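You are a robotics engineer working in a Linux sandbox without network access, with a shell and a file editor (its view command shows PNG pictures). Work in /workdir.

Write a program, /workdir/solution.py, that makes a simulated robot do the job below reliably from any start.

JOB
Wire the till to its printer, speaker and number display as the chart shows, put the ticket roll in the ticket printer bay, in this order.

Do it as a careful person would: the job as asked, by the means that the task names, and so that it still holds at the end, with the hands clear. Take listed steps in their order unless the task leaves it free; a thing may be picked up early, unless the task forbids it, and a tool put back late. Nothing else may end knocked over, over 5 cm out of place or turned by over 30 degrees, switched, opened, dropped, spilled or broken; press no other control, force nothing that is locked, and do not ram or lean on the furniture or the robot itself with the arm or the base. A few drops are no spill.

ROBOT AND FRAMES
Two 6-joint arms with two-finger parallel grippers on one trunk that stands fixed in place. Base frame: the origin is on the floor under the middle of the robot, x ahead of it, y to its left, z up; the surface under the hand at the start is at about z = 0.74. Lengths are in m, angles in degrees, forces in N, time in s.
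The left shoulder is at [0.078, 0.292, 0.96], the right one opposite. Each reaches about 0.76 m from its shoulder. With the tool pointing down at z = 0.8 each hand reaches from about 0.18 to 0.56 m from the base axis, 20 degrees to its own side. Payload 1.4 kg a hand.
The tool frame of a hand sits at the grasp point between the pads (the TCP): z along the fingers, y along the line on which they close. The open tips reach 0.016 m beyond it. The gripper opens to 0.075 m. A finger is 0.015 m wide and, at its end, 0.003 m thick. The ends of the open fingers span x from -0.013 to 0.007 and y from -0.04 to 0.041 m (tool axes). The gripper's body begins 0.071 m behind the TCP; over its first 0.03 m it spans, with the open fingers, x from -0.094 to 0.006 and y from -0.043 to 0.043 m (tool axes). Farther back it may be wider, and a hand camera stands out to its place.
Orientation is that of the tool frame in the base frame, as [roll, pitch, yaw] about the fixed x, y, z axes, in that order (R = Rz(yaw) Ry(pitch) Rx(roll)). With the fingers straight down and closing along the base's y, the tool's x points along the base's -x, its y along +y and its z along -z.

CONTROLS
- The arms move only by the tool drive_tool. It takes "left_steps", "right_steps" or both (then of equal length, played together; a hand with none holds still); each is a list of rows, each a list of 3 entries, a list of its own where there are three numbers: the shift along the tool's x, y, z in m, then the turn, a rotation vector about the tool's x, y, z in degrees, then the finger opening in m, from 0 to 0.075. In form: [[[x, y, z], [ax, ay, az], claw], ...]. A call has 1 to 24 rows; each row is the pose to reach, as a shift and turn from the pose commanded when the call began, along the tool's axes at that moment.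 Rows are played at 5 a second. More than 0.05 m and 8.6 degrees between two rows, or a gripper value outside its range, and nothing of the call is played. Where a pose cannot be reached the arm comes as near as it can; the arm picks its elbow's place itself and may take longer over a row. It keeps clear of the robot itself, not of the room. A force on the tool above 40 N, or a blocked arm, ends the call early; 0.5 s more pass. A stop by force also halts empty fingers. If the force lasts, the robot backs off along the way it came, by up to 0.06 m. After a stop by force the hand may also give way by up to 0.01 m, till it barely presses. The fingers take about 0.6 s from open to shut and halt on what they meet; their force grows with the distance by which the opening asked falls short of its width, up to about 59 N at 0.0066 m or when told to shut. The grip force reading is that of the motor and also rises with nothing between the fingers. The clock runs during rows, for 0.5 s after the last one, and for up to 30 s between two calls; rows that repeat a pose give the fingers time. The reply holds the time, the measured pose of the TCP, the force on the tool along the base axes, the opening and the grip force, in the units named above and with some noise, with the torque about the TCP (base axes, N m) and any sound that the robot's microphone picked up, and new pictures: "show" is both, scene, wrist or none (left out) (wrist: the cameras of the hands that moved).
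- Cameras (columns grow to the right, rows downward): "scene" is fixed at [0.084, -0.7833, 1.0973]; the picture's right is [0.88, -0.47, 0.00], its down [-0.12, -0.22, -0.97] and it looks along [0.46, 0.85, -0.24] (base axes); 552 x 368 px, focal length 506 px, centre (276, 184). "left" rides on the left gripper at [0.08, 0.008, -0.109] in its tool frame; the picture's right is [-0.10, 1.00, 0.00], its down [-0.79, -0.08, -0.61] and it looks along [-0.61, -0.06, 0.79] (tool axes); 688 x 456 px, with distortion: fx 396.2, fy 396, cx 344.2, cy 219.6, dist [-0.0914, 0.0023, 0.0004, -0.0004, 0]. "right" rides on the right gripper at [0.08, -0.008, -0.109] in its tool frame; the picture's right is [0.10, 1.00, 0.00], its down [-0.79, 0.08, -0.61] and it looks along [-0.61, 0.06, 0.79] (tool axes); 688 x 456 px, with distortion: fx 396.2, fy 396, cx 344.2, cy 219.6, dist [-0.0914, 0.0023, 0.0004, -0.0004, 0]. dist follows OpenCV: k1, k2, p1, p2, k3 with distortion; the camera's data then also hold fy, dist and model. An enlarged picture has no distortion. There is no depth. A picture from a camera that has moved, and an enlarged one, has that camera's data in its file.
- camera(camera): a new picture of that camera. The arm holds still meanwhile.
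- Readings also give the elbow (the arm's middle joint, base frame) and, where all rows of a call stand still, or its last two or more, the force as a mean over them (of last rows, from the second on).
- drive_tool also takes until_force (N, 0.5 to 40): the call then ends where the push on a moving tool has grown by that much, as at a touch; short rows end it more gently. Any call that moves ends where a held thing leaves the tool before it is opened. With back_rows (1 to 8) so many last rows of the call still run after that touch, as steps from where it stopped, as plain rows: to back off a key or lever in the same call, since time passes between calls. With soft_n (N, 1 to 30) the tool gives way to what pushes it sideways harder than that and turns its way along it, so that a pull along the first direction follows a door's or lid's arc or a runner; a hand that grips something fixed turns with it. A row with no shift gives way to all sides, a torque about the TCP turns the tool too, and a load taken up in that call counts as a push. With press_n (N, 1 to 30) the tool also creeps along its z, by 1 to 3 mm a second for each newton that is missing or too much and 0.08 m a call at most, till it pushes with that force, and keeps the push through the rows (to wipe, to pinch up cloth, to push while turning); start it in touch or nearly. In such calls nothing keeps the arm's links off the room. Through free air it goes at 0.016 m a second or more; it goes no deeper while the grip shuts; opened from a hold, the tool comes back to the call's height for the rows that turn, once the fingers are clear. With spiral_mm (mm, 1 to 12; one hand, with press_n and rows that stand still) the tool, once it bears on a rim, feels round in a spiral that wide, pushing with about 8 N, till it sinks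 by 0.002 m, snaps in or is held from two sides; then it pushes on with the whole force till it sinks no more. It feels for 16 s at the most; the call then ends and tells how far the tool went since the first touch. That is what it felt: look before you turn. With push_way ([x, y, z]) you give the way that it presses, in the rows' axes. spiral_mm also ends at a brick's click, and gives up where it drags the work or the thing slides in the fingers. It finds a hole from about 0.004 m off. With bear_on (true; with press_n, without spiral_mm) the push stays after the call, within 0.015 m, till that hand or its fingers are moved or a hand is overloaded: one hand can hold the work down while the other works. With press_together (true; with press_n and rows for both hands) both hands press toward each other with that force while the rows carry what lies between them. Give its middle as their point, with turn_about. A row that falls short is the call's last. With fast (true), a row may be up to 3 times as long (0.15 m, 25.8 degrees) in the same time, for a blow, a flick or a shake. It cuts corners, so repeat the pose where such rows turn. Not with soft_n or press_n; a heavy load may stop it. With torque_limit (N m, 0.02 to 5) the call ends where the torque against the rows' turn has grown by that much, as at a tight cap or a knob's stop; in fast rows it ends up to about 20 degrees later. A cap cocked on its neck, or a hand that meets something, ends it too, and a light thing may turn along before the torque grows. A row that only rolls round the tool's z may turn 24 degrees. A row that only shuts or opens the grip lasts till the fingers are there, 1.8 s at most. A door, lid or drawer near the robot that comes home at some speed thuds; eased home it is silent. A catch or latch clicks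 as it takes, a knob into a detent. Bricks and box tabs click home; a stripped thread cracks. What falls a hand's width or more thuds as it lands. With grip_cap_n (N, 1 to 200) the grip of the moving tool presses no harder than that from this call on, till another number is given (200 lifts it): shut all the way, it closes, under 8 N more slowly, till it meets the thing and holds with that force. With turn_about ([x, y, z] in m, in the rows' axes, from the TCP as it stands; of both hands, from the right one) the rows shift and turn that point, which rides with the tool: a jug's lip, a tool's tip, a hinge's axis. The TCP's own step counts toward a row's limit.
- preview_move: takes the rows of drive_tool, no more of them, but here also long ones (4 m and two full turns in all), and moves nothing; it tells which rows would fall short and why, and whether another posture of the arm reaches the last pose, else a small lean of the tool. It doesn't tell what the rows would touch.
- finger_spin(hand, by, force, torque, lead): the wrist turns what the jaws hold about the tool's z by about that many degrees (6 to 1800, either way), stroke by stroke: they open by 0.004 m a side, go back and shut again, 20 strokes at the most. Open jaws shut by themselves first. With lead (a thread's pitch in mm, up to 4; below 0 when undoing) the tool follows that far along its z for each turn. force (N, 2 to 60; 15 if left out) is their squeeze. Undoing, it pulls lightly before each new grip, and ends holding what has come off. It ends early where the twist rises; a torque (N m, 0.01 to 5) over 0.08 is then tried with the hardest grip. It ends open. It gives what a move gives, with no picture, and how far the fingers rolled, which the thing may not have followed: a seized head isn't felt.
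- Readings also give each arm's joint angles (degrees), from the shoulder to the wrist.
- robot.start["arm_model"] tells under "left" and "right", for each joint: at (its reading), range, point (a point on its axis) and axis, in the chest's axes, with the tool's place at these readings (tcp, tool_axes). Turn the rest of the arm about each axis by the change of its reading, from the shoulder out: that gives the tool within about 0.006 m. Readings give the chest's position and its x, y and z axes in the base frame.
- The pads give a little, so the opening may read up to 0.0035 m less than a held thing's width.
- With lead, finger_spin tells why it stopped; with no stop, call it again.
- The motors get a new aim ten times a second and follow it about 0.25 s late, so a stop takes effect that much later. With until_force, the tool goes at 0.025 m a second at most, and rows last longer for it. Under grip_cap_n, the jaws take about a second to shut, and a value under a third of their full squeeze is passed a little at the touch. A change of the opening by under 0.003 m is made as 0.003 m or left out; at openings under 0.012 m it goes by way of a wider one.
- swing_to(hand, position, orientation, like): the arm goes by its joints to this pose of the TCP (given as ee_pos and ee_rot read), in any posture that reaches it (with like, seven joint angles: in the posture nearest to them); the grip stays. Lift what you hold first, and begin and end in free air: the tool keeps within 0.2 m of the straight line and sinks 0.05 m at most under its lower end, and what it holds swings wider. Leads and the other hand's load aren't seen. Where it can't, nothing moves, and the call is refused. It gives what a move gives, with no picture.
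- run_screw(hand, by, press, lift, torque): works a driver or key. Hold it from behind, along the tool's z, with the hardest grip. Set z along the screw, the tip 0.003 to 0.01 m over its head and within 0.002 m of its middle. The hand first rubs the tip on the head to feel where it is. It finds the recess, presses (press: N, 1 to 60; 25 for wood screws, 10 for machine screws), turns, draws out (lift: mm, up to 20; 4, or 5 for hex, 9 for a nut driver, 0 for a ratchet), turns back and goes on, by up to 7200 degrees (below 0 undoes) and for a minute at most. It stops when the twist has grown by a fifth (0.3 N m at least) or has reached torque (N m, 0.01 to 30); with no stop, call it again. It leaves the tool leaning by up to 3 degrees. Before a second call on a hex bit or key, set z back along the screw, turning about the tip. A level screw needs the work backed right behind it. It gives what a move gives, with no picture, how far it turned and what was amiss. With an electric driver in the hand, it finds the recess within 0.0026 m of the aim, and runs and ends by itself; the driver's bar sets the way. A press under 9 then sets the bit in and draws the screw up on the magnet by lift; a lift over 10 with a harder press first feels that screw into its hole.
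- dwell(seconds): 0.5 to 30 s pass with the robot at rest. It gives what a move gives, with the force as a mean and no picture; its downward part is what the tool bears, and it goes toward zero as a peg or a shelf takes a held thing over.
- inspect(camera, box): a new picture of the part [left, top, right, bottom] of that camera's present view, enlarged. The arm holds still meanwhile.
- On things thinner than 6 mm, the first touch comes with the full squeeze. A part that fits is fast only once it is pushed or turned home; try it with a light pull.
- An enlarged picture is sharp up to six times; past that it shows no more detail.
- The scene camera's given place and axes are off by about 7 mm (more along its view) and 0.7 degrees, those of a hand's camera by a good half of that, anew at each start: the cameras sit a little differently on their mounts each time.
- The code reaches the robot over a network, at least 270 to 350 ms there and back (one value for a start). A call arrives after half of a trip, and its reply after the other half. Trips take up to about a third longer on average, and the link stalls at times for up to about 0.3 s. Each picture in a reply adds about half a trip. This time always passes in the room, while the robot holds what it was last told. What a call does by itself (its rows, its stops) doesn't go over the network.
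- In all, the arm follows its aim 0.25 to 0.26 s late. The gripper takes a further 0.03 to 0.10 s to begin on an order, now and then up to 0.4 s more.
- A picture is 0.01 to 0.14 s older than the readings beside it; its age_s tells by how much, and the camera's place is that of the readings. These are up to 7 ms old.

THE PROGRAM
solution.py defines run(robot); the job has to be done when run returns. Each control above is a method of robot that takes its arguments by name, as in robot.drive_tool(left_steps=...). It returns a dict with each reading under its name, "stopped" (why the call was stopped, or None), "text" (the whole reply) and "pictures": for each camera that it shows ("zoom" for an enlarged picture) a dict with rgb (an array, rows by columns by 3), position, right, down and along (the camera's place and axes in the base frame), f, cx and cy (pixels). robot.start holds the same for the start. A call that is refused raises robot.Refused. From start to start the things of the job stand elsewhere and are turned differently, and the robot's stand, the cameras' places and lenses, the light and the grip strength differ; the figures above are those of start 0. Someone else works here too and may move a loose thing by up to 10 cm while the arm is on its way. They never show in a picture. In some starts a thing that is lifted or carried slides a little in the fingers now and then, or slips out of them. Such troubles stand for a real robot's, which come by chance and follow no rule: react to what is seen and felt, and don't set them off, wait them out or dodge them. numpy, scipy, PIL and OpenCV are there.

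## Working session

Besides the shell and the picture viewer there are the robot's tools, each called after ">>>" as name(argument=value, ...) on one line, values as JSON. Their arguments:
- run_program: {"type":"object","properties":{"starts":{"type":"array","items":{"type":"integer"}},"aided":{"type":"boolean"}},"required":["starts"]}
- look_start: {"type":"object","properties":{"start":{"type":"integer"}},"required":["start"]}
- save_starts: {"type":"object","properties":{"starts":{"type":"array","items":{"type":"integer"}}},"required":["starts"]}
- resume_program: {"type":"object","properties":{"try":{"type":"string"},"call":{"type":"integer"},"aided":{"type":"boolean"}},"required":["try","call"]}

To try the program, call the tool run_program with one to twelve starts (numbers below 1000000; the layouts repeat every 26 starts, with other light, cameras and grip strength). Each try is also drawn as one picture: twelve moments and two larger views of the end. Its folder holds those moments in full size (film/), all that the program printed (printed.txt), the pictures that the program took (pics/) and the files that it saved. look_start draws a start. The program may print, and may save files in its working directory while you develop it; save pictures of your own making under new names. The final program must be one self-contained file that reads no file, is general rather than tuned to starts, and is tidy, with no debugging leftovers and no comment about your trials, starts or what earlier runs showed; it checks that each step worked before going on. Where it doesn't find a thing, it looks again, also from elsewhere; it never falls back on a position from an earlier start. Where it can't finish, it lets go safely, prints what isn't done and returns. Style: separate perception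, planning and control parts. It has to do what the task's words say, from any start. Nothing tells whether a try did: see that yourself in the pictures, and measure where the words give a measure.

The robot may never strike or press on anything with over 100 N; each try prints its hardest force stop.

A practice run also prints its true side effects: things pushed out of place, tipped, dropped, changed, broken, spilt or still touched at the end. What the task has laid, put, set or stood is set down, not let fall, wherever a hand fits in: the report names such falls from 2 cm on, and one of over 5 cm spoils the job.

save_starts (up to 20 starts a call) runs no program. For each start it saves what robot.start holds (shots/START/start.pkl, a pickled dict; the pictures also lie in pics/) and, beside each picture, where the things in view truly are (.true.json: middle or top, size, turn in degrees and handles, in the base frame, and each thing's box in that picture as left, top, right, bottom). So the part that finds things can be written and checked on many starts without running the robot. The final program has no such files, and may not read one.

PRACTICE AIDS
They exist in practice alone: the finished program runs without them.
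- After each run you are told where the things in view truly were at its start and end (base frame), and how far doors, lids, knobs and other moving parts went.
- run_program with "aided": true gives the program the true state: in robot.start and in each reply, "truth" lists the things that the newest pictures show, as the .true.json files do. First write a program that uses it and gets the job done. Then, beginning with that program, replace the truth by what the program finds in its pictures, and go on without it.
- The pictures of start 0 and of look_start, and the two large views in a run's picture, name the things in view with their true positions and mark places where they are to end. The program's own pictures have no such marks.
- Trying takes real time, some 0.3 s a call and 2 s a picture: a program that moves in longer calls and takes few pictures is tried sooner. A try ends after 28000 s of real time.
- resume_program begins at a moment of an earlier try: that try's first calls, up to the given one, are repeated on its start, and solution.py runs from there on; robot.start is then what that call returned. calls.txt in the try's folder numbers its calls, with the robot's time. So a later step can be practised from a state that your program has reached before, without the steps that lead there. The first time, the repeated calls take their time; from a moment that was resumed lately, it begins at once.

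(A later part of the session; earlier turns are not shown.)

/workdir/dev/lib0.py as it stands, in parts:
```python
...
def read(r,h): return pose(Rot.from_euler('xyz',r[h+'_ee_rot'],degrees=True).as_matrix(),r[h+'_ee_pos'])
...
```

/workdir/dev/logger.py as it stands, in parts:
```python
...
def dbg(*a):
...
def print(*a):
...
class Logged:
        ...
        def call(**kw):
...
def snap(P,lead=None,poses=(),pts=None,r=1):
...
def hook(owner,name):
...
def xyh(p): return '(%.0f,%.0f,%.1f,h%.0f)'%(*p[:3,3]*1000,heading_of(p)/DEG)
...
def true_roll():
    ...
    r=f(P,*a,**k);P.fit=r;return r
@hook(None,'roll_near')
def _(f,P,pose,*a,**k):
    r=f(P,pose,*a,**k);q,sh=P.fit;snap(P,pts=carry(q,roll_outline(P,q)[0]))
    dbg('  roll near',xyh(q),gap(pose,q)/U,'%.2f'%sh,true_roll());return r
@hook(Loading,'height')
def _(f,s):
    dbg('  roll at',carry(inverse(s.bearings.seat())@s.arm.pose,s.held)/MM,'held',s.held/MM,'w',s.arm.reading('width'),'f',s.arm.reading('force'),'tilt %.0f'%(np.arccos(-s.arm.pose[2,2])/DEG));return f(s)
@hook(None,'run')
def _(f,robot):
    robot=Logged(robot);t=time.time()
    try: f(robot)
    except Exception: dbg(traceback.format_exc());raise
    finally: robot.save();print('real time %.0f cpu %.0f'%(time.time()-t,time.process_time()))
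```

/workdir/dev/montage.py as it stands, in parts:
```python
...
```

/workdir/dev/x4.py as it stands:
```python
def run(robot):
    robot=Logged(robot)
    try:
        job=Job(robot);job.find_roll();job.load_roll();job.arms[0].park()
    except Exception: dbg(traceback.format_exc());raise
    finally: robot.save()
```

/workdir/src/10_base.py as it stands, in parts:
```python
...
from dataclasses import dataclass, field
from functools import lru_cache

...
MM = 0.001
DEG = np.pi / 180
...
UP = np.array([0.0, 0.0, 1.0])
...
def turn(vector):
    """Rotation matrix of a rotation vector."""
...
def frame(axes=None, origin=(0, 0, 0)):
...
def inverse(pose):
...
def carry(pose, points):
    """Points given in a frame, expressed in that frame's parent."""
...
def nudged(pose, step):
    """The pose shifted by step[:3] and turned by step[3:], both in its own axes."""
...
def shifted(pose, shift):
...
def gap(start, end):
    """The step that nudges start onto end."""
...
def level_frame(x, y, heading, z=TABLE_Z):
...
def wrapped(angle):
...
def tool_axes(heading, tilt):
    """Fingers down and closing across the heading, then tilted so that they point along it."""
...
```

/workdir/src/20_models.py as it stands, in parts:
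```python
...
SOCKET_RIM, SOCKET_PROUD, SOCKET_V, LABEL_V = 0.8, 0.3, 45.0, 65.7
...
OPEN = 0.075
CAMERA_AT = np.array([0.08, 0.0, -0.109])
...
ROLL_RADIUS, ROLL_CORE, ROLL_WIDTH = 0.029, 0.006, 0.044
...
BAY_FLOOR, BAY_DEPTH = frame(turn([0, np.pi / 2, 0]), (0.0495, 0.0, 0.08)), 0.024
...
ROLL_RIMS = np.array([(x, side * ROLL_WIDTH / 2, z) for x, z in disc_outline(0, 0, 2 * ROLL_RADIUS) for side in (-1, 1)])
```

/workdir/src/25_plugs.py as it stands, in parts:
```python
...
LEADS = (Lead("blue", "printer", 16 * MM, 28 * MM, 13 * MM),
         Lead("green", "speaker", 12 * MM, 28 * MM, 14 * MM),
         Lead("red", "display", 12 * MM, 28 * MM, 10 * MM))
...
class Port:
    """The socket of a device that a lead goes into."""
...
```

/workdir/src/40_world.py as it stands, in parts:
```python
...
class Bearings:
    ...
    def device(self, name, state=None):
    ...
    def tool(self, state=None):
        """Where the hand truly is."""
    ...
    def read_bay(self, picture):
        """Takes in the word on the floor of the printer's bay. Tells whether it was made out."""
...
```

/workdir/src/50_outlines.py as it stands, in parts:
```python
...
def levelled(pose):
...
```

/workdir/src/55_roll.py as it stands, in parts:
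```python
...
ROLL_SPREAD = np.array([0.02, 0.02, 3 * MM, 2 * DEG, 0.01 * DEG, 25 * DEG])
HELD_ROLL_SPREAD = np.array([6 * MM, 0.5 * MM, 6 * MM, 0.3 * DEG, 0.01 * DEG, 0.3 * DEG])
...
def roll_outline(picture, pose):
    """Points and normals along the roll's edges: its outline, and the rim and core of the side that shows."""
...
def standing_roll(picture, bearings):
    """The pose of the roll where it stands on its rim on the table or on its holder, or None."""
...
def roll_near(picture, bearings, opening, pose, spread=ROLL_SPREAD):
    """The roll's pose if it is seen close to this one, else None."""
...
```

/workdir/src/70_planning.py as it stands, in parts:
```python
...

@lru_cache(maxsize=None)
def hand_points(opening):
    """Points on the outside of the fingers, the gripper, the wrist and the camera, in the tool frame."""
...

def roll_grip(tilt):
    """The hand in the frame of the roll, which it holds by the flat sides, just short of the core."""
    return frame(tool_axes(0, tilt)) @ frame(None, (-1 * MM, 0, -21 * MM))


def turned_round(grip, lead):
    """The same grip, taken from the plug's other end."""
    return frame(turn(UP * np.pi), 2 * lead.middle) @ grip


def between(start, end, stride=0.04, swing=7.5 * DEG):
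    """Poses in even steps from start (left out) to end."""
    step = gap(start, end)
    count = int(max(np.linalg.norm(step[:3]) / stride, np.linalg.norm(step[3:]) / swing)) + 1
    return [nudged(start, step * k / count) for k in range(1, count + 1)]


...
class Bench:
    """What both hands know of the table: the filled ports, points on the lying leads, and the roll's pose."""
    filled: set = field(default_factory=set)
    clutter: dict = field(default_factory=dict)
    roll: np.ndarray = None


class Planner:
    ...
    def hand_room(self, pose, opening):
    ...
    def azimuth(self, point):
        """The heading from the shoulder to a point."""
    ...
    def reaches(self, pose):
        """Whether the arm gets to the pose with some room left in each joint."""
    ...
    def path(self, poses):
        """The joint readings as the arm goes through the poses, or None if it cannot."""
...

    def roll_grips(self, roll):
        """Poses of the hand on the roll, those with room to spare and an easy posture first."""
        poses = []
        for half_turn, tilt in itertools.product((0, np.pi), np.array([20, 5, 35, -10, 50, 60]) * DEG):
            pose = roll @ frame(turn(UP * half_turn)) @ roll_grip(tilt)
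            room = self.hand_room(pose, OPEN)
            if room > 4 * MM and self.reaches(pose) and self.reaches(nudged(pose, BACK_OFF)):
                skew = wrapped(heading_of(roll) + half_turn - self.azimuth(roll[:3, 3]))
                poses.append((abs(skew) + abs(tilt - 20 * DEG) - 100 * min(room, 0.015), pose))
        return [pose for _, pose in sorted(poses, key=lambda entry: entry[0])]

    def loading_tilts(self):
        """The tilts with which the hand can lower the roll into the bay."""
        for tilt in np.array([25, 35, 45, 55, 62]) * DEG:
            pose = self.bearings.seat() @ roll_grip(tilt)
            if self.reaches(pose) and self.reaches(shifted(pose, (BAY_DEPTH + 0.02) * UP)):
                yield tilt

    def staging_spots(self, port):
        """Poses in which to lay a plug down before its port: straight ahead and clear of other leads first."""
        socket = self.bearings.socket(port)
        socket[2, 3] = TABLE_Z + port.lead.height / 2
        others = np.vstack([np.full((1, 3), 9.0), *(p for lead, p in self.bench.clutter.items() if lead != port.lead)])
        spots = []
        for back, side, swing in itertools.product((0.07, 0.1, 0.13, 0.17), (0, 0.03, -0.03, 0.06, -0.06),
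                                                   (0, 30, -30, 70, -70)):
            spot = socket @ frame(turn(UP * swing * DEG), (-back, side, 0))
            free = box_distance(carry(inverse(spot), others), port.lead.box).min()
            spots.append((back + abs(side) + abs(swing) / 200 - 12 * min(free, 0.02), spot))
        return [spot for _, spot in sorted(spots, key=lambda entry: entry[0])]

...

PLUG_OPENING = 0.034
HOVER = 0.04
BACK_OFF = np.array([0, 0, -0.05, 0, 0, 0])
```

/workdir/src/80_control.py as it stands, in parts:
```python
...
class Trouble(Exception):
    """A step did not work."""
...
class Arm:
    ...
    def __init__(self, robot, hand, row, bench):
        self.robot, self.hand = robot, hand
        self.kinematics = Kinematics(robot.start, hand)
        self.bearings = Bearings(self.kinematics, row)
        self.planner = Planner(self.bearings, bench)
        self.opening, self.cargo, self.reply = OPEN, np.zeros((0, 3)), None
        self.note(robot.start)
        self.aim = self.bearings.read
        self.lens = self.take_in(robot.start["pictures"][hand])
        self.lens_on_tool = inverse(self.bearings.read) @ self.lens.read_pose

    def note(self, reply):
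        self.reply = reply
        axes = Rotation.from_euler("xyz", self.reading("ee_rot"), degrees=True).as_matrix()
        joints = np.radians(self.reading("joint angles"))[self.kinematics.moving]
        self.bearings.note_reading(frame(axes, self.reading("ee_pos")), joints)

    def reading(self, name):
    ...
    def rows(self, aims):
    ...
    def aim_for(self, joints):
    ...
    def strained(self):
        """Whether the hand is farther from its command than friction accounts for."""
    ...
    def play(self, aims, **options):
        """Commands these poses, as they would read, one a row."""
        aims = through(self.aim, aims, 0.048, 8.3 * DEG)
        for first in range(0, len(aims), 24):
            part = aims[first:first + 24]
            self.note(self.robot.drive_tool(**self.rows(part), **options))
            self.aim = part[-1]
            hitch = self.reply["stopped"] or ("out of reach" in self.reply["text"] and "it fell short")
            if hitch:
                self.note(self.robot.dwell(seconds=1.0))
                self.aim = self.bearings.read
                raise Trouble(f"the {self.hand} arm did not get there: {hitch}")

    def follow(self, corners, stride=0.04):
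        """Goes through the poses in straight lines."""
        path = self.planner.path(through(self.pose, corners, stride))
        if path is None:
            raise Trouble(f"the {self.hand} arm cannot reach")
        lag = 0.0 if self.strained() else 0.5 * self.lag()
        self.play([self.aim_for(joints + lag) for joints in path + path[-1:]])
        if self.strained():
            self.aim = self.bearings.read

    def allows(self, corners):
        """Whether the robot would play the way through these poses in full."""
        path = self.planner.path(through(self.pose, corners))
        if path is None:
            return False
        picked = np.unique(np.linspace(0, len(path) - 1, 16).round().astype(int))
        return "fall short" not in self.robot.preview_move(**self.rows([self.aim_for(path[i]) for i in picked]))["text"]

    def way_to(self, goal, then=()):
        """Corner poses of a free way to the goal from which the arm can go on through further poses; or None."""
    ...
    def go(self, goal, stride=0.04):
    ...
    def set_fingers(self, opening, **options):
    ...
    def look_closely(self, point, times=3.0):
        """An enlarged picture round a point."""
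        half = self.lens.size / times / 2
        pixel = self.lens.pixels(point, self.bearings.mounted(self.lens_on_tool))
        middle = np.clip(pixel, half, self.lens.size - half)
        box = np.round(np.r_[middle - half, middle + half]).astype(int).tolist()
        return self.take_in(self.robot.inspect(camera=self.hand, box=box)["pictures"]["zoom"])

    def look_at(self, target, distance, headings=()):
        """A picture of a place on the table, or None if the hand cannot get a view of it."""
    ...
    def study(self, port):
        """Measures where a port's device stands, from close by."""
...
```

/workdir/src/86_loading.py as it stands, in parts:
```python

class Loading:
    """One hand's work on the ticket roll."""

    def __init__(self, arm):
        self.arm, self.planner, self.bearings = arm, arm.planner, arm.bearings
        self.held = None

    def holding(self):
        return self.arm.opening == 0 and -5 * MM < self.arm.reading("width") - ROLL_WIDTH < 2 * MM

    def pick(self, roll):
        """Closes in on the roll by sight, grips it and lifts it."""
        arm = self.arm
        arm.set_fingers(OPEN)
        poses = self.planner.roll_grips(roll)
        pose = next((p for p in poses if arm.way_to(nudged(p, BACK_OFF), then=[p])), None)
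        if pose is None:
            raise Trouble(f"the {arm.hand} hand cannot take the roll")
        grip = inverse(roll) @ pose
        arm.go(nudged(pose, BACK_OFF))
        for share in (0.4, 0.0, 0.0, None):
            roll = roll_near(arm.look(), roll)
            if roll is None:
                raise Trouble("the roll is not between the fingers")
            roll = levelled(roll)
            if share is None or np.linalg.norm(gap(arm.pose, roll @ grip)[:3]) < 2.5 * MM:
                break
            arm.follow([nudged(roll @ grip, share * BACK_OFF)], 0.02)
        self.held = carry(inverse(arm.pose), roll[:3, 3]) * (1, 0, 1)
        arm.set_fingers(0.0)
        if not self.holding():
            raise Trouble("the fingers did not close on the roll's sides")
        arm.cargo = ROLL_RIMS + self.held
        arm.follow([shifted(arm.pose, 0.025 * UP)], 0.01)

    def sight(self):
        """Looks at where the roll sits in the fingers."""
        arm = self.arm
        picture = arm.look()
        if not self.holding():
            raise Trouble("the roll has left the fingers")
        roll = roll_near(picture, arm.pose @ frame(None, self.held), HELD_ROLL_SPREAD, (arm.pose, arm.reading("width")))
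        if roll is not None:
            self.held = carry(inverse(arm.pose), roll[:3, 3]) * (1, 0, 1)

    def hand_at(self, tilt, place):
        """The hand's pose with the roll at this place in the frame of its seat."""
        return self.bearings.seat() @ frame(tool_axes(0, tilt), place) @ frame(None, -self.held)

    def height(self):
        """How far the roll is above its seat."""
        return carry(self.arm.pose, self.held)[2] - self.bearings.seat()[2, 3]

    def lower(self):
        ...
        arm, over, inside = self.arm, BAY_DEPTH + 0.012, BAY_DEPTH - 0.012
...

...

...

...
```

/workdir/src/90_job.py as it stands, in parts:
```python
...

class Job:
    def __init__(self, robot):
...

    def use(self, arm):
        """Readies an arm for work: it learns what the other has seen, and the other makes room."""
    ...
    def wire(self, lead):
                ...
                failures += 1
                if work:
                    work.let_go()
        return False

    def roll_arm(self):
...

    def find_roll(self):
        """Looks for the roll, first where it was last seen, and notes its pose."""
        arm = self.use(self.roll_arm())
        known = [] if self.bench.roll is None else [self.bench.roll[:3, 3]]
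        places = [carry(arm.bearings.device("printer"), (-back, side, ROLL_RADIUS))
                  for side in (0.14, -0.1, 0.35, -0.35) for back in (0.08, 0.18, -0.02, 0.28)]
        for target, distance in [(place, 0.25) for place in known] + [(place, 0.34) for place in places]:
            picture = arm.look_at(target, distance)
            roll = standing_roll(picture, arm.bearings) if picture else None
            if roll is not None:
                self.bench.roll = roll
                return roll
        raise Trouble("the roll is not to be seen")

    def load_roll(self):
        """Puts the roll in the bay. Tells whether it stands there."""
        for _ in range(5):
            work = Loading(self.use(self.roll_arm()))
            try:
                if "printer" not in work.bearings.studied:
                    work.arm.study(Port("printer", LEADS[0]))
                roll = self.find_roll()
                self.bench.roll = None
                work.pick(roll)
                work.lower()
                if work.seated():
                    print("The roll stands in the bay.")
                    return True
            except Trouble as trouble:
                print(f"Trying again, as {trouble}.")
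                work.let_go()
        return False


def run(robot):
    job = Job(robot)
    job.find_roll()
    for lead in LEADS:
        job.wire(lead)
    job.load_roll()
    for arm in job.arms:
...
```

```bash
cd /workdir && cat > dev/ed.py <<'E'
def sub(f,a,b,n=1):
    f='/workdir/src/'+f if '/' not in f else f
    s=open(f).read(); assert s.count(a)>=1,(f,a); assert n==0 or s.count(a)==1,('multi',f,a); open(f,'w').write(s.replace(a,b))
def cut(f,a,b,new):
    "replace from a up to (not incl.) b; b=None: to end"
    f='/workdir/src/'+f if '/' not in f else f
    s=open(f).read(); assert s.count(a)==1,(f,a,s.count(a)); i=s.index(a); j=len(s) if b is None else s.index(b,i+1)
    open(f,'w').write(s[:i]+new+s[j:])
E
python - <<'E'
exec(open('/workdir/dev/ed.py').read())
p='70_planning.py'
cut(p,'def roll_grip(tilt):','def turned_round','''def side_grip(tilt):
    """The hand in the frame of the roll, which it holds by the flat sides, just short of the core."""
    return frame(tool_axes(0, tilt)) @ frame(None, (-1 * MM, 0, -21 * MM))


def girth_grip(tilt):
    """The hand in the frame of the roll, which it holds across its girth."""
    return frame(tool_axes(np.pi / 2, tilt)) @ frame(None, (4 * MM, 0, -3 * MM))


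''')
sub(p,'''    """What both hands know of the table: the filled ports, points on the lying leads, and the roll's pose."""
    filled: set = field(default_factory=set)
    clutter: dict = field(default_factory=dict)
    roll: np.ndarray = None
''','''    """What both hands know of the table: the filled ports, points on the leads, the roll and its holder."""
    filled: set = field(default_factory=set)
    clutter: dict = field(default_factory=dict)
    roll: np.ndarray = None
    holder: np.ndarray = None

    def lead_points(self, but=None):
        return np.vstack([np.full((1, 3), 9.0), *(points for lead, points in self.clutter.items() if lead != but)])
''')
cut(p,'    def roll_grips(self, roll):','    def loading_tilts','''    def can_take_roll(self, pose):
        return self.reaches(pose) and self.hand_room(pose, OPEN) > 4 * MM and self.reaches(nudged(pose, BACK_OFF))

    def roll_grips(self, roll, kind):
        """Grips of a kind on the roll, those with room to spare and an easy posture first."""
        grips = []
        for half_turn, tilt in itertools.product((0, np.pi), np.array([20, 5, 35, -10, 50, 60]) * DEG):
            grip = frame(turn(UP * half_turn)) @ kind(tilt)
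            pose = roll @ grip
            if self.can_take_roll(pose):
                skew = wrapped(np.arctan2(-pose[0, 1], pose[1, 1]) - self.azimuth(roll[:3, 3]))
                grips.append((abs(skew) + abs(tilt - 20 * DEG) - 100 * min(self.hand_room(pose, OPEN), 0.015), grip))
        return best_first(grips)

    def roll_spots(self):
        """Poses in which to stand the roll on a free part of the table, the freest first."""
        printer, spots = self.bearings.device("printer"), []
        for back, side in itertools.product((0.1, 0.15, 0.2), (0.06, 0.11, 0.16, 0.21)):
            place = carry(printer, (-back, side, ROLL_RADIUS))
            free = min(np.linalg.norm((self.bench.lead_points() - place)[:, :2], axis=1).min(),
                       np.linalg.norm(self.bench.holder[:3, 3] - place) - 0.04)
            for skew in np.array([0, 40, -40, 65, -65, 90, -90, 180, 140, -140, 115, -115]) * DEG:
                spot = level_frame(*place[:2], self.azimuth(place) + skew, place[2])
                spots.append((abs(np.sin(skew)) - 40 * min(free, 0.06), spot))
        return best_first(spots)

''')
sub(p,'self.bearings.seat() @ roll_grip(tilt)','self.bearings.seat() @ side_grip(tilt)')
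sub(p,'''        others = np.vstack([np.full((1, 3), 9.0), *(p for lead, p in self.bench.clutter.items() if lead != port.lead)])
        spots = []
''','''        others, spots = self.bench.lead_points(but=port.lead), []
''')
sub(p,'        return [spot for _, spot in sorted(spots, key=lambda entry: entry[0])]','        return best_first(spots)')
sub(p,'''def between(start''','''def best_first(choices):
    """The things of (cost, thing) pairs, the cheapest first."""
    return [thing for _, thing in sorted(choices, key=lambda choice: choice[0])]


def between(start''')
sub(p,'''

PLUG_OPENING = 0.034
HOVER = 0.04
BACK_OFF = np.array([0, 0, -0.05, 0, 0, 0])
''','')
sub(p,'''@lru_cache(maxsize=None)
def hand_points''','''PLUG_OPENING = 0.034
HOVER = 0.04
BACK_OFF = np.array([0, 0, -0.05, 0, 0, 0])


@lru_cache(maxsize=None)
def hand_points''')

c='80_control.py'
sub(c,'''        self.aim = self.bearings.read
        self.lens =''','''        self.aim, self.moves_since_stop = self.bearings.read, np.inf
        self.lens =''')
sub(c,'''            self.note(self.robot.drive_tool(**self.rows(part), **options))
''','''            self.note(self.call("drive_tool", **self.rows(part), **options))
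''')
sub(c,'''                self.note(self.robot.dwell(seconds=1.0))
                self.aim = self.bearings.read
''','''                self.note(self.call("dwell", seconds=1.0))
                self.aim, self.moves_since_stop = self.bearings.read, 0
''')
sub(c,'''        """Goes through the poses in straight lines."""''','''        """Goes through the poses in straight lines.

        A stop leaves the robot's own command known only roughly; it is averaged from where the next moves end.
        """''')
sub(c,'''        if self.strained():
            self.aim = self.bearings.read
''','''        self.moves_since_stop += 1
        self.aim = nudged(self.aim, gap(self.aim, self.bearings.read) / self.moves_since_stop)
''')
sub(c,'''        return "fall short" not in self.robot.preview_move(**self.rows([self.aim_for(path[i]) for i in picked]))["text"]''',
'''        return "fall short" not in self.call("preview_move", **self.rows([self.aim_for(path[i]) for i in picked]))["text"]''')
sub(c,'self.robot.inspect(camera=self.hand, box=box)','self.call("inspect", camera=self.hand, box=box)')
sub(c,'''    def note(self, reply):''','''    def call(self, control, **arguments):
        try:
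            return getattr(self.robot, control)(**arguments)
        except self.robot.Refused as refusal:
            raise Trouble(f"the robot refused: {refusal}") from refusal

    def note(self, reply):''')

open('/workdir/src/86_loading.py','w').write('''

class Loading:
    """One hand's work on the ticket roll."""

    def __init__(self, arm):
        self.arm, self.planner, self.bearings = arm, arm.planner, arm.bearings
        self.held = None

    def holding(self):
        span = ROLL_WIDTH if abs(self.held[1, 1]) > 0.7 else 2 * ROLL_RADIUS
        return self.arm.opening == 0 and -5 * MM < self.arm.reading("width") - span < 2 * MM

    def see(self, picture, roll, spread=ROLL_SPREAD):
        return roll_near(picture, self.bearings, self.arm.reading("width"), roll, spread)

    def free_grip(self, roll, grips):
        """The first of the grips that the hand has a way to, or None."""
        return next((g for g in grips if self.arm.way_to(nudged(roll @ g, BACK_OFF), then=[roll @ g])), None)

    def pick(self, roll, grip):
        """Closes in on the roll by sight, grips it and lifts it."""
        arm = self.arm
        arm.go(nudged(roll @ grip, BACK_OFF))
        for look, share in enumerate((0.4, 0.0, 0.0)):
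            seen = self.see(arm.look(), roll)
            if seen is not None:
                roll = levelled(seen)
            elif look == 0:
                raise Trouble("the roll is not before the fingers")
            if np.linalg.norm(gap(arm.pose, roll @ grip)[:3]) < 2.5 * MM:
                break
            arm.follow([nudged(roll @ grip, share * BACK_OFF)], 0.02)
        self.held = inverse(grip)
        self.held[::2, 3] = carry(inverse(arm.pose), roll[:3, 3])[::2]
        arm.set_fingers(0.0)
        if not self.holding():
            raise Trouble("the fingers did not close on the roll")
        self.planner.bench.roll, arm.cargo = None, carry(self.held, ROLL_RIMS)
        arm.follow([shifted(arm.pose, 0.025 * UP)], 0.01)

    def release(self):
        self.arm.set_fingers(OPEN)
        self.held, self.arm.cargo = None, np.zeros((0, 3))
        self.arm.follow([shifted(nudged(self.arm.pose, 0.6 * BACK_OFF), 0.015 * UP)], 0.015)

    def spots_for(self, grip):
        """Poses in which the hand can stand the roll with this grip, and then take it by its sides."""
        return (spot for spot in self.planner.roll_spots()
                if self.planner.can_take_roll(spot @ grip) and self.planner.roll_grips(spot, side_grip))

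    def stand_aside(self):
        """Stands the held roll on the table."""
        arm = self.arm
        for spot in self.spots_for(inverse(self.held)):
            pose = spot @ inverse(self.held)
            if arm.way_to(shifted(pose, HOVER * UP), then=[pose]):
                arm.go(shifted(pose, HOVER * UP), 0.025)
                arm.follow([shifted(pose, -2 * MM * UP)], 0.008)
                self.release()
                self.planner.bench.roll = spot
                return
        raise Trouble("there is no place to stand the roll")

    def restand(self, roll):
        """Moves a roll whose sides the hand cannot take to a better place."""
        grips = (grip for grip in self.planner.roll_grips(roll, girth_grip) if any(True for _ in self.spots_for(grip)))
        grip = self.free_grip(roll, grips)
        if grip is None:
            raise Trouble(f"the {self.arm.hand} hand cannot take the roll")
        self.pick(roll, grip)
        self.stand_aside()

    def sight(self):
        """Looks at the roll in the fingers, and at what shows of the printer's labels past it."""
        arm = self.arm
        picture = arm.look()
        if not self.holding():
            raise Trouble("the roll has left the fingers")
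        self.bearings.read_bay(picture)
        roll = self.see(picture, arm.pose @ frame(None, self.held[:3, 3]), HELD_ROLL_SPREAD)
        if roll is not None:
            self.held[::2, 3] = carry(inverse(arm.pose), roll[:3, 3])[::2]

    def hand_at(self, tilt, place):
        """The hand's pose with the roll at this place in the frame of its seat."""
        return self.bearings.seat() @ frame(tool_axes(0, tilt), place) @ frame(None, -self.held[:3, 3])

    def place(self):
        """Where the roll is in the frame of its seat."""
        return carry(inverse(self.bearings.seat()) @ self.arm.pose, self.held[:3, 3])

    def before_bay(self, tilt):
        """The hand's pose, level with the roll over the bay, from which the printer's label shows below the roll."""
        over, printer = self.hand_at(tilt, (0, 0, OVER_BAY)), self.bearings.device("printer")
        ahead, _, height = carry(inverse(printer) @ over, CAMERA_AT)
        return shifted(over, -printer[:3, 0] * (ahead + (height - LABEL_V * MM) * np.tan(tilt + 15 * DEG)))

    def line_up(self, tilt, side):
        for _ in range(3):
            self.arm.follow([self.hand_at(tilt, (0, side, OVER_BAY))], 0.02)
            self.sight()
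            if np.linalg.norm(self.place()[:2] - (0, side)) < 1.5 * MM:
                return

    def lower(self):
        """Takes the roll to the bay and sets it down there, trying to either side if it meets a wall."""
        arm, inside = self.arm, BAY_DEPTH - 0.012
        tilt = next((t for t in self.planner.loading_tilts() if arm.way_to(
            self.before_bay(t), then=[self.hand_at(t, (0, 0, height)) for height in (OVER_BAY, 0)])), None)
        if tilt is None:
            raise Trouble(f"the {arm.hand} hand cannot reach the bay")
        arm.go(self.before_bay(tilt), 0.025)
        self.sight()
        for side in np.array([0, 0, 3.5, -3.5, 7, -7]) * MM:
            self.line_up(tilt, side)
            arm.follow([self.hand_at(tilt, (0, side, inside))], 0.006)
            if self.place()[2] < inside + 4.5 * MM:
                arm.follow([self.hand_at(tilt, (0, side, -2 * MM))], 0.005)
                if self.place()[2] < 5 * MM:
                    return self.release()
        raise Trouble("the roll does not go down into the bay")

    def seated(self):
        """Whether the roll is seen to stand in the bay."""
        picture, seat = self.arm.look(), self.bearings.seat()
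        roll = self.see(picture, seat)
        return roll is not None and np.linalg.norm(gap(seat, roll) * (1, 1, 1, 0.03, 0.03, 0.03)) < 0.012

    def load(self, roll):
        """Puts the roll in the bay, or else where it can be taken better. Tells whether it stands in the bay."""
        self.arm.set_fingers(OPEN)
        self.planner.bench.roll = None
        grip = self.free_grip(roll, self.planner.roll_grips(roll, side_grip))
        if grip is None:
            self.restand(roll)
            return False
        self.pick(roll, grip)
        self.lower()
        return self.seated()

    def let_go(self):
        """After trouble: stands the roll on the table if it is still held, and lifts the hand."""
        if self.held is not None and self.holding():
            self.arm.follow([shifted(self.arm.pose, UP * max(OVER_BAY - self.place()[2], 0))], 0.015)
            self.stand_aside()
        else:
            self.release()
''')
sub('70_planning.py','HOVER = 0.04\n','HOVER = 0.04\nOVER_BAY = BAY_DEPTH + 0.012\n')
sub('70_planning.py','(BAY_DEPTH + 0.02) * UP','(OVER_BAY + 0.005) * UP')
sub('86_loading.py','        self.planner.bench.roll, arm.cargo = None, carry(self.held, ROLL_RIMS)','        arm.cargo = carry(self.held, ROLL_RIMS)')

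j='90_job.py'
sub(j,'''                if work:
                    work.let_go()
''','''                if work:
                    if_possible(work.let_go)
''')
cut(j,'    def find_roll(self):',None,'''    def find_roll(self):
        """Looks for the roll, first where it was last seen, and notes its pose."""
        arm = self.use(self.roll_arm())
        known = [pose[:3, 3] for pose in (self.bench.roll, self.bench.holder) if pose is not None]
        places = [carry(arm.bearings.device("printer"), (-back, side, ROLL_RADIUS))
                  for side in (0.14, -0.1, 0.3, -0.35) for back in (0.08, 0.18, -0.02)]
        for target, distance in [(place, 0.25) for place in known] + [(place, 0.34) for place in places]:
            picture = arm.look_at(target, distance)
            roll = standing_roll(picture, arm.bearings) if picture else None
            if roll is not None:
                self.bench.clutter = {lead: lead_points(picture, lead) for lead in LEADS}
                self.bench.roll = roll
                if self.bench.holder is None:
                    self.bench.holder = roll
                return roll
        raise Trouble("the roll is not to be seen")

    def load_roll(self):
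        """Puts the roll in the bay. Tells whether it stands there."""
        for _ in range(6):
            work = Loading(self.roll_arm())
            try:
                if "printer" not in self.use(work.arm).bearings.studied:
                    work.arm.study(Port("printer", LEADS[0]))
                if work.load(self.find_roll()):
                    print("The roll stands in the bay.")
                    return True
            except Trouble as trouble:
                print(f"Trying again, as {trouble}.")
                if_possible(work.let_go)
        return False


def run(robot):
    job = Job(robot)
    steps = [(f"wiring the till to the {lead.device}", partial(job.wire, lead)) for lead in LEADS]
    steps.append(("putting the roll in the bay", job.load_roll))
    if_possible(job.find_roll)
    undone = [name for name, _ in itertools.dropwhile(lambda step: step[1](), steps)]
    for arm in job.arms:
        if_possible(arm.park)
    print(f"Not done: {', '.join(undone)}." if undone else "The job is done.")
''')
sub(j,'class Job:','''def if_possible(action):
    """Does something that the job can go on without."""
    try:
        action()
    except Trouble as trouble:
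        print(f"Going on, though {trouble}.")


class Job:''')
sub('10_base.py','import lru_cache','import lru_cache, partial')
L='/workdir/dev/logger.py'
cut(L,"@hook(None,'roll_near')","@hook(None,'run')",'''@hook(None,'roll_near')
def _(f,P,B,w,pose,*a,**k):
    r=f(P,B,w,pose,*a,**k);q,sh=P.fit;snap(P,pts=carry(q,roll_outline(P,q)[0]))
    dbg('  roll near',xyh(q),gap(pose,q)/U,'%.2f'%sh,true_roll());return r
@hook(Bearings,'read_bay')
def _(f,s,P):
    a=inverse(s.tool())@s.seat();r=f(s,P);snap(P);dbg('  bay',r,gap(a,inverse(s.tool())@s.seat())/U);return r
@hook(Loading,'pick')
def _(f,s,roll,grip):
    dbg('ROLL PICK',xyh(roll),'girth' if abs(grip[1,1])<.7 else 'side','tilt %.0f'%(np.arccos(-grip[2,2])/DEG));return f(s,roll,grip)
@hook(Loading,'place')
def _(f,s):
    r=f(s);dbg('  roll at',r/MM,'held',s.held[:3,3]/MM,'w',s.arm.reading('width'),'f',s.arm.reading('force'),'tilt %.0f'%(np.arccos(-s.arm.pose[2,2])/DEG));return r
''')
E
dev/build.sh dev/logger.py dev/x4.py
```

```text
2058 solution.py
```

>>> run_program(starts=[11,13,22,3,16,21], aided=true)

```text
start 11: the program ran to its end; ended at 59 s after 37 calls; force stops 0; side effects: none; picture: runs/015_start11/film.png
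truly, at the start (base frame, m): blue lead middle [0.341, 0.206, 0.743]; blue plug middle [0.453, 0.144, 0.746], turned -77.0 degrees; blue plug middle [0.415, 0.31, 0.746], turned -77.0 degrees; green lead middle [0.343, -0.042, 0.743]; green plug middle [0.4, 0.042, 0.746], turned -74.0 degrees; green plug middle [0.436, -0.083, 0.746], turned -74.0 degrees; red lead middle [0.291, -0.051, 0.743]; red plug middle [0.386, 0.144, 0.747], turned -78.0 degrees; red plug middle [0.448, -0.198, 0.746], turned -80.0 degrees; ticket roll middle [0.554, 0.474, 0.773], turned -10.0 degrees; ticket printer bay top [0.584, 0.36, 0.82], turned -90.0 degrees; roll holder middle [0.554, 0.474, 0.745], turned -10.0 degrees; cream till middle [0.676, 0.109, 0.808], turned -88.0 degrees
truly, at the end (base frame, m): blue lead middle [0.341, 0.206, 0.743]; blue plug middle [0.453, 0.144, 0.746], turned -77.0 degrees; blue plug middle [0.415, 0.31, 0.746], turned -77.0 degrees; green lead middle [0.343, -0.042, 0.743]; green plug middle [0.4, 0.042, 0.746], turned -74.0 degrees; green plug middle [0.436, -0.083, 0.746], turned -74.0 degrees; red lead middle [0.291, -0.051, 0.743]; red plug middle [0.386, 0.144, 0.747], turned -78.0 degrees; red plug middle [0.448, -0.198, 0.746], turned -80.0 degrees; ticket roll middle [0.584, 0.359, 0.849], turned -90.0 degrees; ticket printer bay top [0.584, 0.36, 0.82], turned -90.0 degrees; roll holder middle [0.553, 0.474, 0.745], turned -10.0 degrees
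[35] The roll stands in the bay.

start 13: the program ran to its end; ended at 65 s after 44 calls; force stops 0; side effects: none; picture: runs/015_start13/film.png
truly, at the start (base frame, m): blue lead middle [0.299, 0.053, 0.743]; blue plug middle [0.366, -0.056, 0.746], turned -107.0 degrees; blue plug middle [0.415, 0.107, 0.746], turned -107.0 degrees; green lead middle [0.332, -0.249, 0.743]; green plug middle [0.416, -0.192, 0.746], turned -96.0 degrees; green plug middle [0.403, -0.321, 0.746], turned -96.0 degrees; red lead middle [0.292, -0.321, 0.742]; red plug middle [0.412, -0.143, 0.746], turned -87.0 degrees; red plug middle [0.43, -0.487, 0.746], turned -87.0 degrees; ticket roll middle [0.276, 0.21, 0.773], turned -27.0 degrees; ticket printer bay top [0.534, 0.16, 0.82], turned -90.0 degrees; roll holder middle [0.276, 0.209, 0.745], turned -27.0 degrees; cream till middle [0.628, -0.097, 0.808], turned -87.0 degrees
truly, at the end (base frame, m): blue lead middle [0.299, 0.053, 0.743]; blue plug middle [0.366, -0.056, 0.746], turned -107.0 degrees; blue plug middle [0.415, 0.107, 0.746], turned -107.0 degrees; green lead middle [0.332, -0.249, 0.743]; green plug middle [0.416, -0.192, 0.746], turned -96.0 degrees; green plug middle [0.403, -0.321, 0.746], turned -96.0 degrees; red lead middle [0.292, -0.321, 0.742]; red plug middle [0.412, -0.143, 0.746], turned -87.0 degrees; red plug middle [0.43, -0.487, 0.746], turned -87.0 degrees; ticket roll middle [0.534, 0.16, 0.849], turned -90.0 degrees; ticket printer bay top [0.534, 0.16, 0.82], turned -90.0 degrees; roll holder middle [0.275, 0.21, 0.745], turned -27.0 degrees
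[42] The roll stands in the bay.

start 22: the program ran to its end; ended at 142 s after 93 calls; force stops 0; side effects: none; picture: runs/015_start22/film.png
truly, at the start (base frame, m): blue lead middle [0.449, -0.008, 0.743]; blue plug middle [0.507, -0.122, 0.746], turned -111.0 degrees; blue plug middle [0.569, 0.036, 0.746], turned -112.0 degrees; green lead middle [0.329, -0.13, 0.743]; green plug middle [0.424, -0.097, 0.746], turned -110.0 degrees; green plug middle [0.379, -0.218, 0.746], turned -110.0 degrees; red lead middle [0.303, -0.283, 0.743]; red plug middle [0.482, -0.167, 0.746], turned -117.0 degrees; ticket roll middle [0.666, 0.086, 0.773], turned 0.0 degrees; ticket printer bay top [0.703, -0.052, 0.82], turned -135.0 degrees; cream till middle [0.612, -0.343, 0.808], turned -138.0 degrees
truly, at the end (base frame, m): blue lead middle [0.449, -0.008, 0.743]; blue plug middle [0.507, -0.122, 0.746], turned -111.0 degrees; blue plug middle [0.569, 0.036, 0.746], turned -112.0 degrees; green lead middle [0.329, -0.13, 0.743]; green plug middle [0.424, -0.097, 0.746], turned -110.0 degrees; green plug middle [0.379, -0.218, 0.746], turned -110.0 degrees; red lead middle [0.303, -0.283, 0.743]; red plug middle [0.482, -0.167, 0.746], turned -117.0 degrees; red plug middle [0.384, -0.468, 0.746], turned -89.0 degrees; ticket roll middle [0.678, 0.204, 0.769], turned -59.0 degrees; ticket printer bay top [0.703, -0.052, 0.82], turned -135.0 degrees; cream till middle [0.612, -0.343, 0.808], turned -138.0 degrees
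[34] Trying again, as the roll is not before the fingers.
[48] Trying again, as the roll is not before the fingers.
[62] Trying again, as the roll is not before the fingers.
[76] Trying again, as the roll is not before the fingers.
[90] Trying again, as the roll is not before the fingers.

start 3: the program ran to its end; ended at 60 s after 42 calls; force stops 0; side effects: none; picture: runs/015_start3/film.png
truly, at the start (base frame, m): blue lead middle [0.308, -0.029, 0.743]; blue plug middle [0.394, -0.124, 0.746], turned -96.0 degrees; blue plug middle [0.412, 0.045, 0.746], turned -96.0 degrees; green lead middle [0.314, -0.271, 0.743]; green plug middle [0.351, -0.176, 0.746], turned -61.0 degrees; green plug middle [0.412, -0.293, 0.746], turned -62.0 degrees; red lead middle [0.265, -0.351, 0.742]; red plug middle [0.423, -0.205, 0.746], turned -97.0 degrees; red plug middle [0.36, -0.543, 0.746], turned -100.0 degrees; ticket roll middle [0.332, 0.216, 0.773], turned -68.0 degrees; ticket printer bay top [0.534, 0.06, 0.82], turned -90.0 degrees; roll holder middle [0.331, 0.216, 0.745], turned -68.0 degrees; cream till middle [0.647, -0.198, 0.808], turned -92.0 degrees
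truly, at the end (base frame, m): blue lead middle [0.308, -0.029, 0.743]; blue plug middle [0.394, -0.124, 0.746], turned -96.0 degrees; blue plug middle [0.412, 0.045, 0.746], turned -96.0 degrees; green lead middle [0.314, -0.271, 0.743]; green plug middle [0.351, -0.176, 0.746], turned -61.0 degrees; green plug middle [0.412, -0.293, 0.746], turned -62.0 degrees; red lead middle [0.265, -0.351, 0.742]; red plug middle [0.423, -0.205, 0.746], turned -97.0 degrees; red plug middle [0.36, -0.543, 0.746], turned -100.0 degrees; ticket roll middle [0.534, 0.061, 0.849], turned -90.0 degrees; ticket printer bay top [0.534, 0.06, 0.82], turned -90.0 degrees
[40] The roll stands in the bay.

start 16: the program ran to its end; ended at 55 s after 37 calls; force stops 0; side effects: none; picture: runs/015_start16/film.png
truly, at the start (base frame, m): blue lead middle [0.301, -0.029, 0.743]; blue plug middle [0.425, -0.056, 0.746], turned -60.0 degrees; blue plug middle [0.342, 0.092, 0.746], turned -61.0 degrees; green lead middle [0.266, -0.305, 0.743]; green plug middle [0.286, -0.206, 0.746], turned -51.0 degrees; green plug middle [0.368, -0.307, 0.746], turned -51.0 degrees; red lead middle [0.247, -0.235, 0.743]; red plug middle [0.417, -0.104, 0.747], turned -108.0 degrees; red plug middle [0.322, -0.437, 0.746], turned -106.0 degrees; ticket roll middle [0.437, 0.333, 0.773], turned 90.0 degrees; ticket printer bay top [0.534, 0.16, 0.82], turned -90.0 degrees; roll holder middle [0.437, 0.333, 0.745], turned 90.0 degrees; cream till middle [0.655, -0.111, 0.808], turned -93.0 degrees
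truly, at the end (base frame, m): blue lead middle [0.301, -0.029, 0.743]; blue plug middle [0.425, -0.056, 0.746], turned -60.0 degrees; blue plug middle [0.342, 0.092, 0.746], turned -61.0 degrees; green lead middle [0.266, -0.305, 0.743]; green plug middle [0.286, -0.206, 0.746], turned -51.0 degrees; green plug middle [0.368, -0.307, 0.746], turned -51.0 degrees; red lead middle [0.247, -0.235, 0.743]; red plug middle [0.417, -0.104, 0.747], turned -108.0 degrees; red plug middle [0.322, -0.437, 0.746], turned -106.0 degrees; ticket roll middle [0.536, 0.161, 0.849], turned 90.0 degrees; ticket printer bay top [0.534, 0.16, 0.82], turned -90.0 degrees; roll holder middle [0.437, 0.333, 0.745], turned 90.0 degrees
[35] The roll stands in the bay.

start 21: the program ran to its end; ended at 62 s after 39 calls; force stops 0; side effects: none; picture: runs/015_start21/film.png
truly, at the start (base frame, m): blue lead middle [0.279, 0.023, 0.743]; blue plug middle [0.395, -0.032, 0.746], turned -74.0 degrees; blue plug middle [0.348, 0.131, 0.746], turned -74.0 degrees; green lead middle [0.291, -0.22, 0.743]; green plug middle [0.362, -0.146, 0.746], turned -81.0 degrees; green plug middle [0.372, -0.268, 0.746], turned -75.0 degrees; red lead middle [0.285, -0.239, 0.742]; red plug middle [0.433, -0.08, 0.746], turned -87.0 degrees; red plug middle [0.4, -0.422, 0.746], turned -98.0 degrees; ticket roll middle [0.501, 0.326, 0.773], turned 2.0 degrees; ticket printer bay top [0.534, 0.16, 0.82], turned -90.0 degrees; roll holder middle [0.501, 0.325, 0.745], turned 2.0 degrees; cream till middle [0.651, -0.106, 0.808], turned -93.0 degrees
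truly, at the end (base frame, m): blue lead middle [0.279, 0.023, 0.743]; blue plug middle [0.395, -0.032, 0.746], turned -74.0 degrees; blue plug middle [0.348, 0.131, 0.746], turned -74.0 degrees; green lead middle [0.291, -0.22, 0.743]; green plug middle [0.362, -0.146, 0.746], turned -81.0 degrees; green plug middle [0.372, -0.268, 0.746], turned -75.0 degrees; red lead middle [0.285, -0.239, 0.742]; red plug middle [0.433, -0.08, 0.746], turned -87.0 degrees; red plug middle [0.4, -0.422, 0.746], turned -98.0 degrees; ticket roll middle [0.534, 0.161, 0.849], turned 90.0 degrees; ticket printer bay top [0.534, 0.16, 0.82], turned -90.0 degrees; roll holder middle [0.501, 0.325, 0.745], turned 2.0 degrees
[37] The roll stands in the bay.
```

```bash
cd /workdir && grep -v " pic " runs/015_start22/debug.txt | cut -c1-150 | head -22; grep -hE "bay |roll at" runs/015_start13/debug.txt | cut -c1-120;  F=$(grep -E "roll near|standing" runs/015_start22/debug.txt | sed -n 2,8p | sed 's/\[\([0-9]*\)\].*/\1/' | xargs printf "runs/015_start22/v%04d.jpg "); python dev/montage.py dev/m0.png 4 0.55 $F
```

```text
[5]   standing (669,86,772.7,h91) [([0.666, 0.086, 0.773], 0.0, 2)]
[5] STUDY left the blue lead into the printer
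[8]  device (668,-17,740.0,h-45) off [ 0.   0.3 -0.   0.9  0.5 -1.1] mount [-4.4 -2.8  0.8 -0.1 -0.1  0.3]
[11]   standing (665,86,773.1,h90) [([0.666, 0.086, 0.773], 0.0, 2)]
[12] ROLL PICK (665,86,773.1,h90) girth tilt 50
[15]   roll near (664,86,772.8,h90) [-0.1  0.6 -0.3 -0.4 -0.   0.2] 0.55 [([0.666, 0.086, 0.773], 0.0, 2)]
[17]   roll near (664,87,772.8,h89) [ 0.7  0.3  0.1 -0.7 -0.  -0.6] 0.42 [([0.666, 0.086, 0.773], 0.0, 2)]
[19]   roll near (663,87,773.9,h89) [ 0.7  1.3  1.1 -4.8 -0.  -1.5] 0.49 [([0.666, 0.086, 0.773], 0.0, 2)]
[30]   standing (676,206,767.5,h31) [([0.678, 0.204, 0.769], -59.0, 8)]
[31] ROLL PICK (676,206,767.5,h31) side tilt 50
[34]   roll near (675,206,768.2,h31) [-1.   1.   0.7  0.  -0.   0.3] 0.33 [([0.678, 0.204, 0.769], -59.0, 8)]
[34] >>> Trying again, as the roll is not before the fingers.
[38]   standing None [([0.678, 0.204, 0.769], -59.0, 8)]
[41]   standing None [([0.678, 0.204, 0.769], -59.0, 8)]
[44]   standing (676,208,767.5,h31) [([0.678, 0.204, 0.769], -59.0, 8)]
[45] ROLL PICK (676,208,767.5,h31) side tilt 50
[48]   roll near (675,206,768.6,h32) [-2.  -1.1  1.1  0.1 -0.   0.6] 0.31 [([0.678, 0.204, 0.769], -59.0, 8)]
[48] >>> Trying again, as the roll is not before the fingers.
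[52]   standing None [([0.678, 0.204, 0.769], -59.0, 8)]
[55]   standing None [([0.678, 0.204, 0.769], -59.0, 8)]
[58]   standing (675,209,767.8,h31) [([0.678, 0.204, 0.769], -59.0, 8)]
[59] ROLL PICK (675,209,767.8,h31) side tilt 50
[31]   bay False [0. 0. 0. 0. 0. 0.]
[33]   bay True [-0.2 -2.9 -0.  -0.1  0.  -0. ]
[33]   roll at [-0.3  2.3 36.2] held [ 1.5  0.  20.8] w 0.0435 f [-0.8, -0.3, -1.0] tilt 25
[35]   bay True [-0.7 -3.1 -0.1 -0.1  0.  -0.2]
[35]   roll at [-0.2  2.8 36.2] held [ 1.2  0.  20.8] w 0.0435 f [-3.6, 0.5, -0.8] tilt 25
[37]   bay True [-0.  -0.4 -0.2  0.   0.   0. ]
[37]   roll at [-0.5 -0.1 35.5] held [ 1.1  0.  20.7] w 0.0435 f [-0.5, 0.5, -0.4] tilt 25
[38]   roll at [-1.6  0.6 11.2] held [ 1.1  0.  20.7] w 0.0435 f [0.9, -0.8, 0.0] tilt 25
[39]   roll at [-0.5  0.   1.2] held [ 1.1  0.  20.7] w 0.0435 f [-3.9, 2.1, 4.7] tilt 25
```

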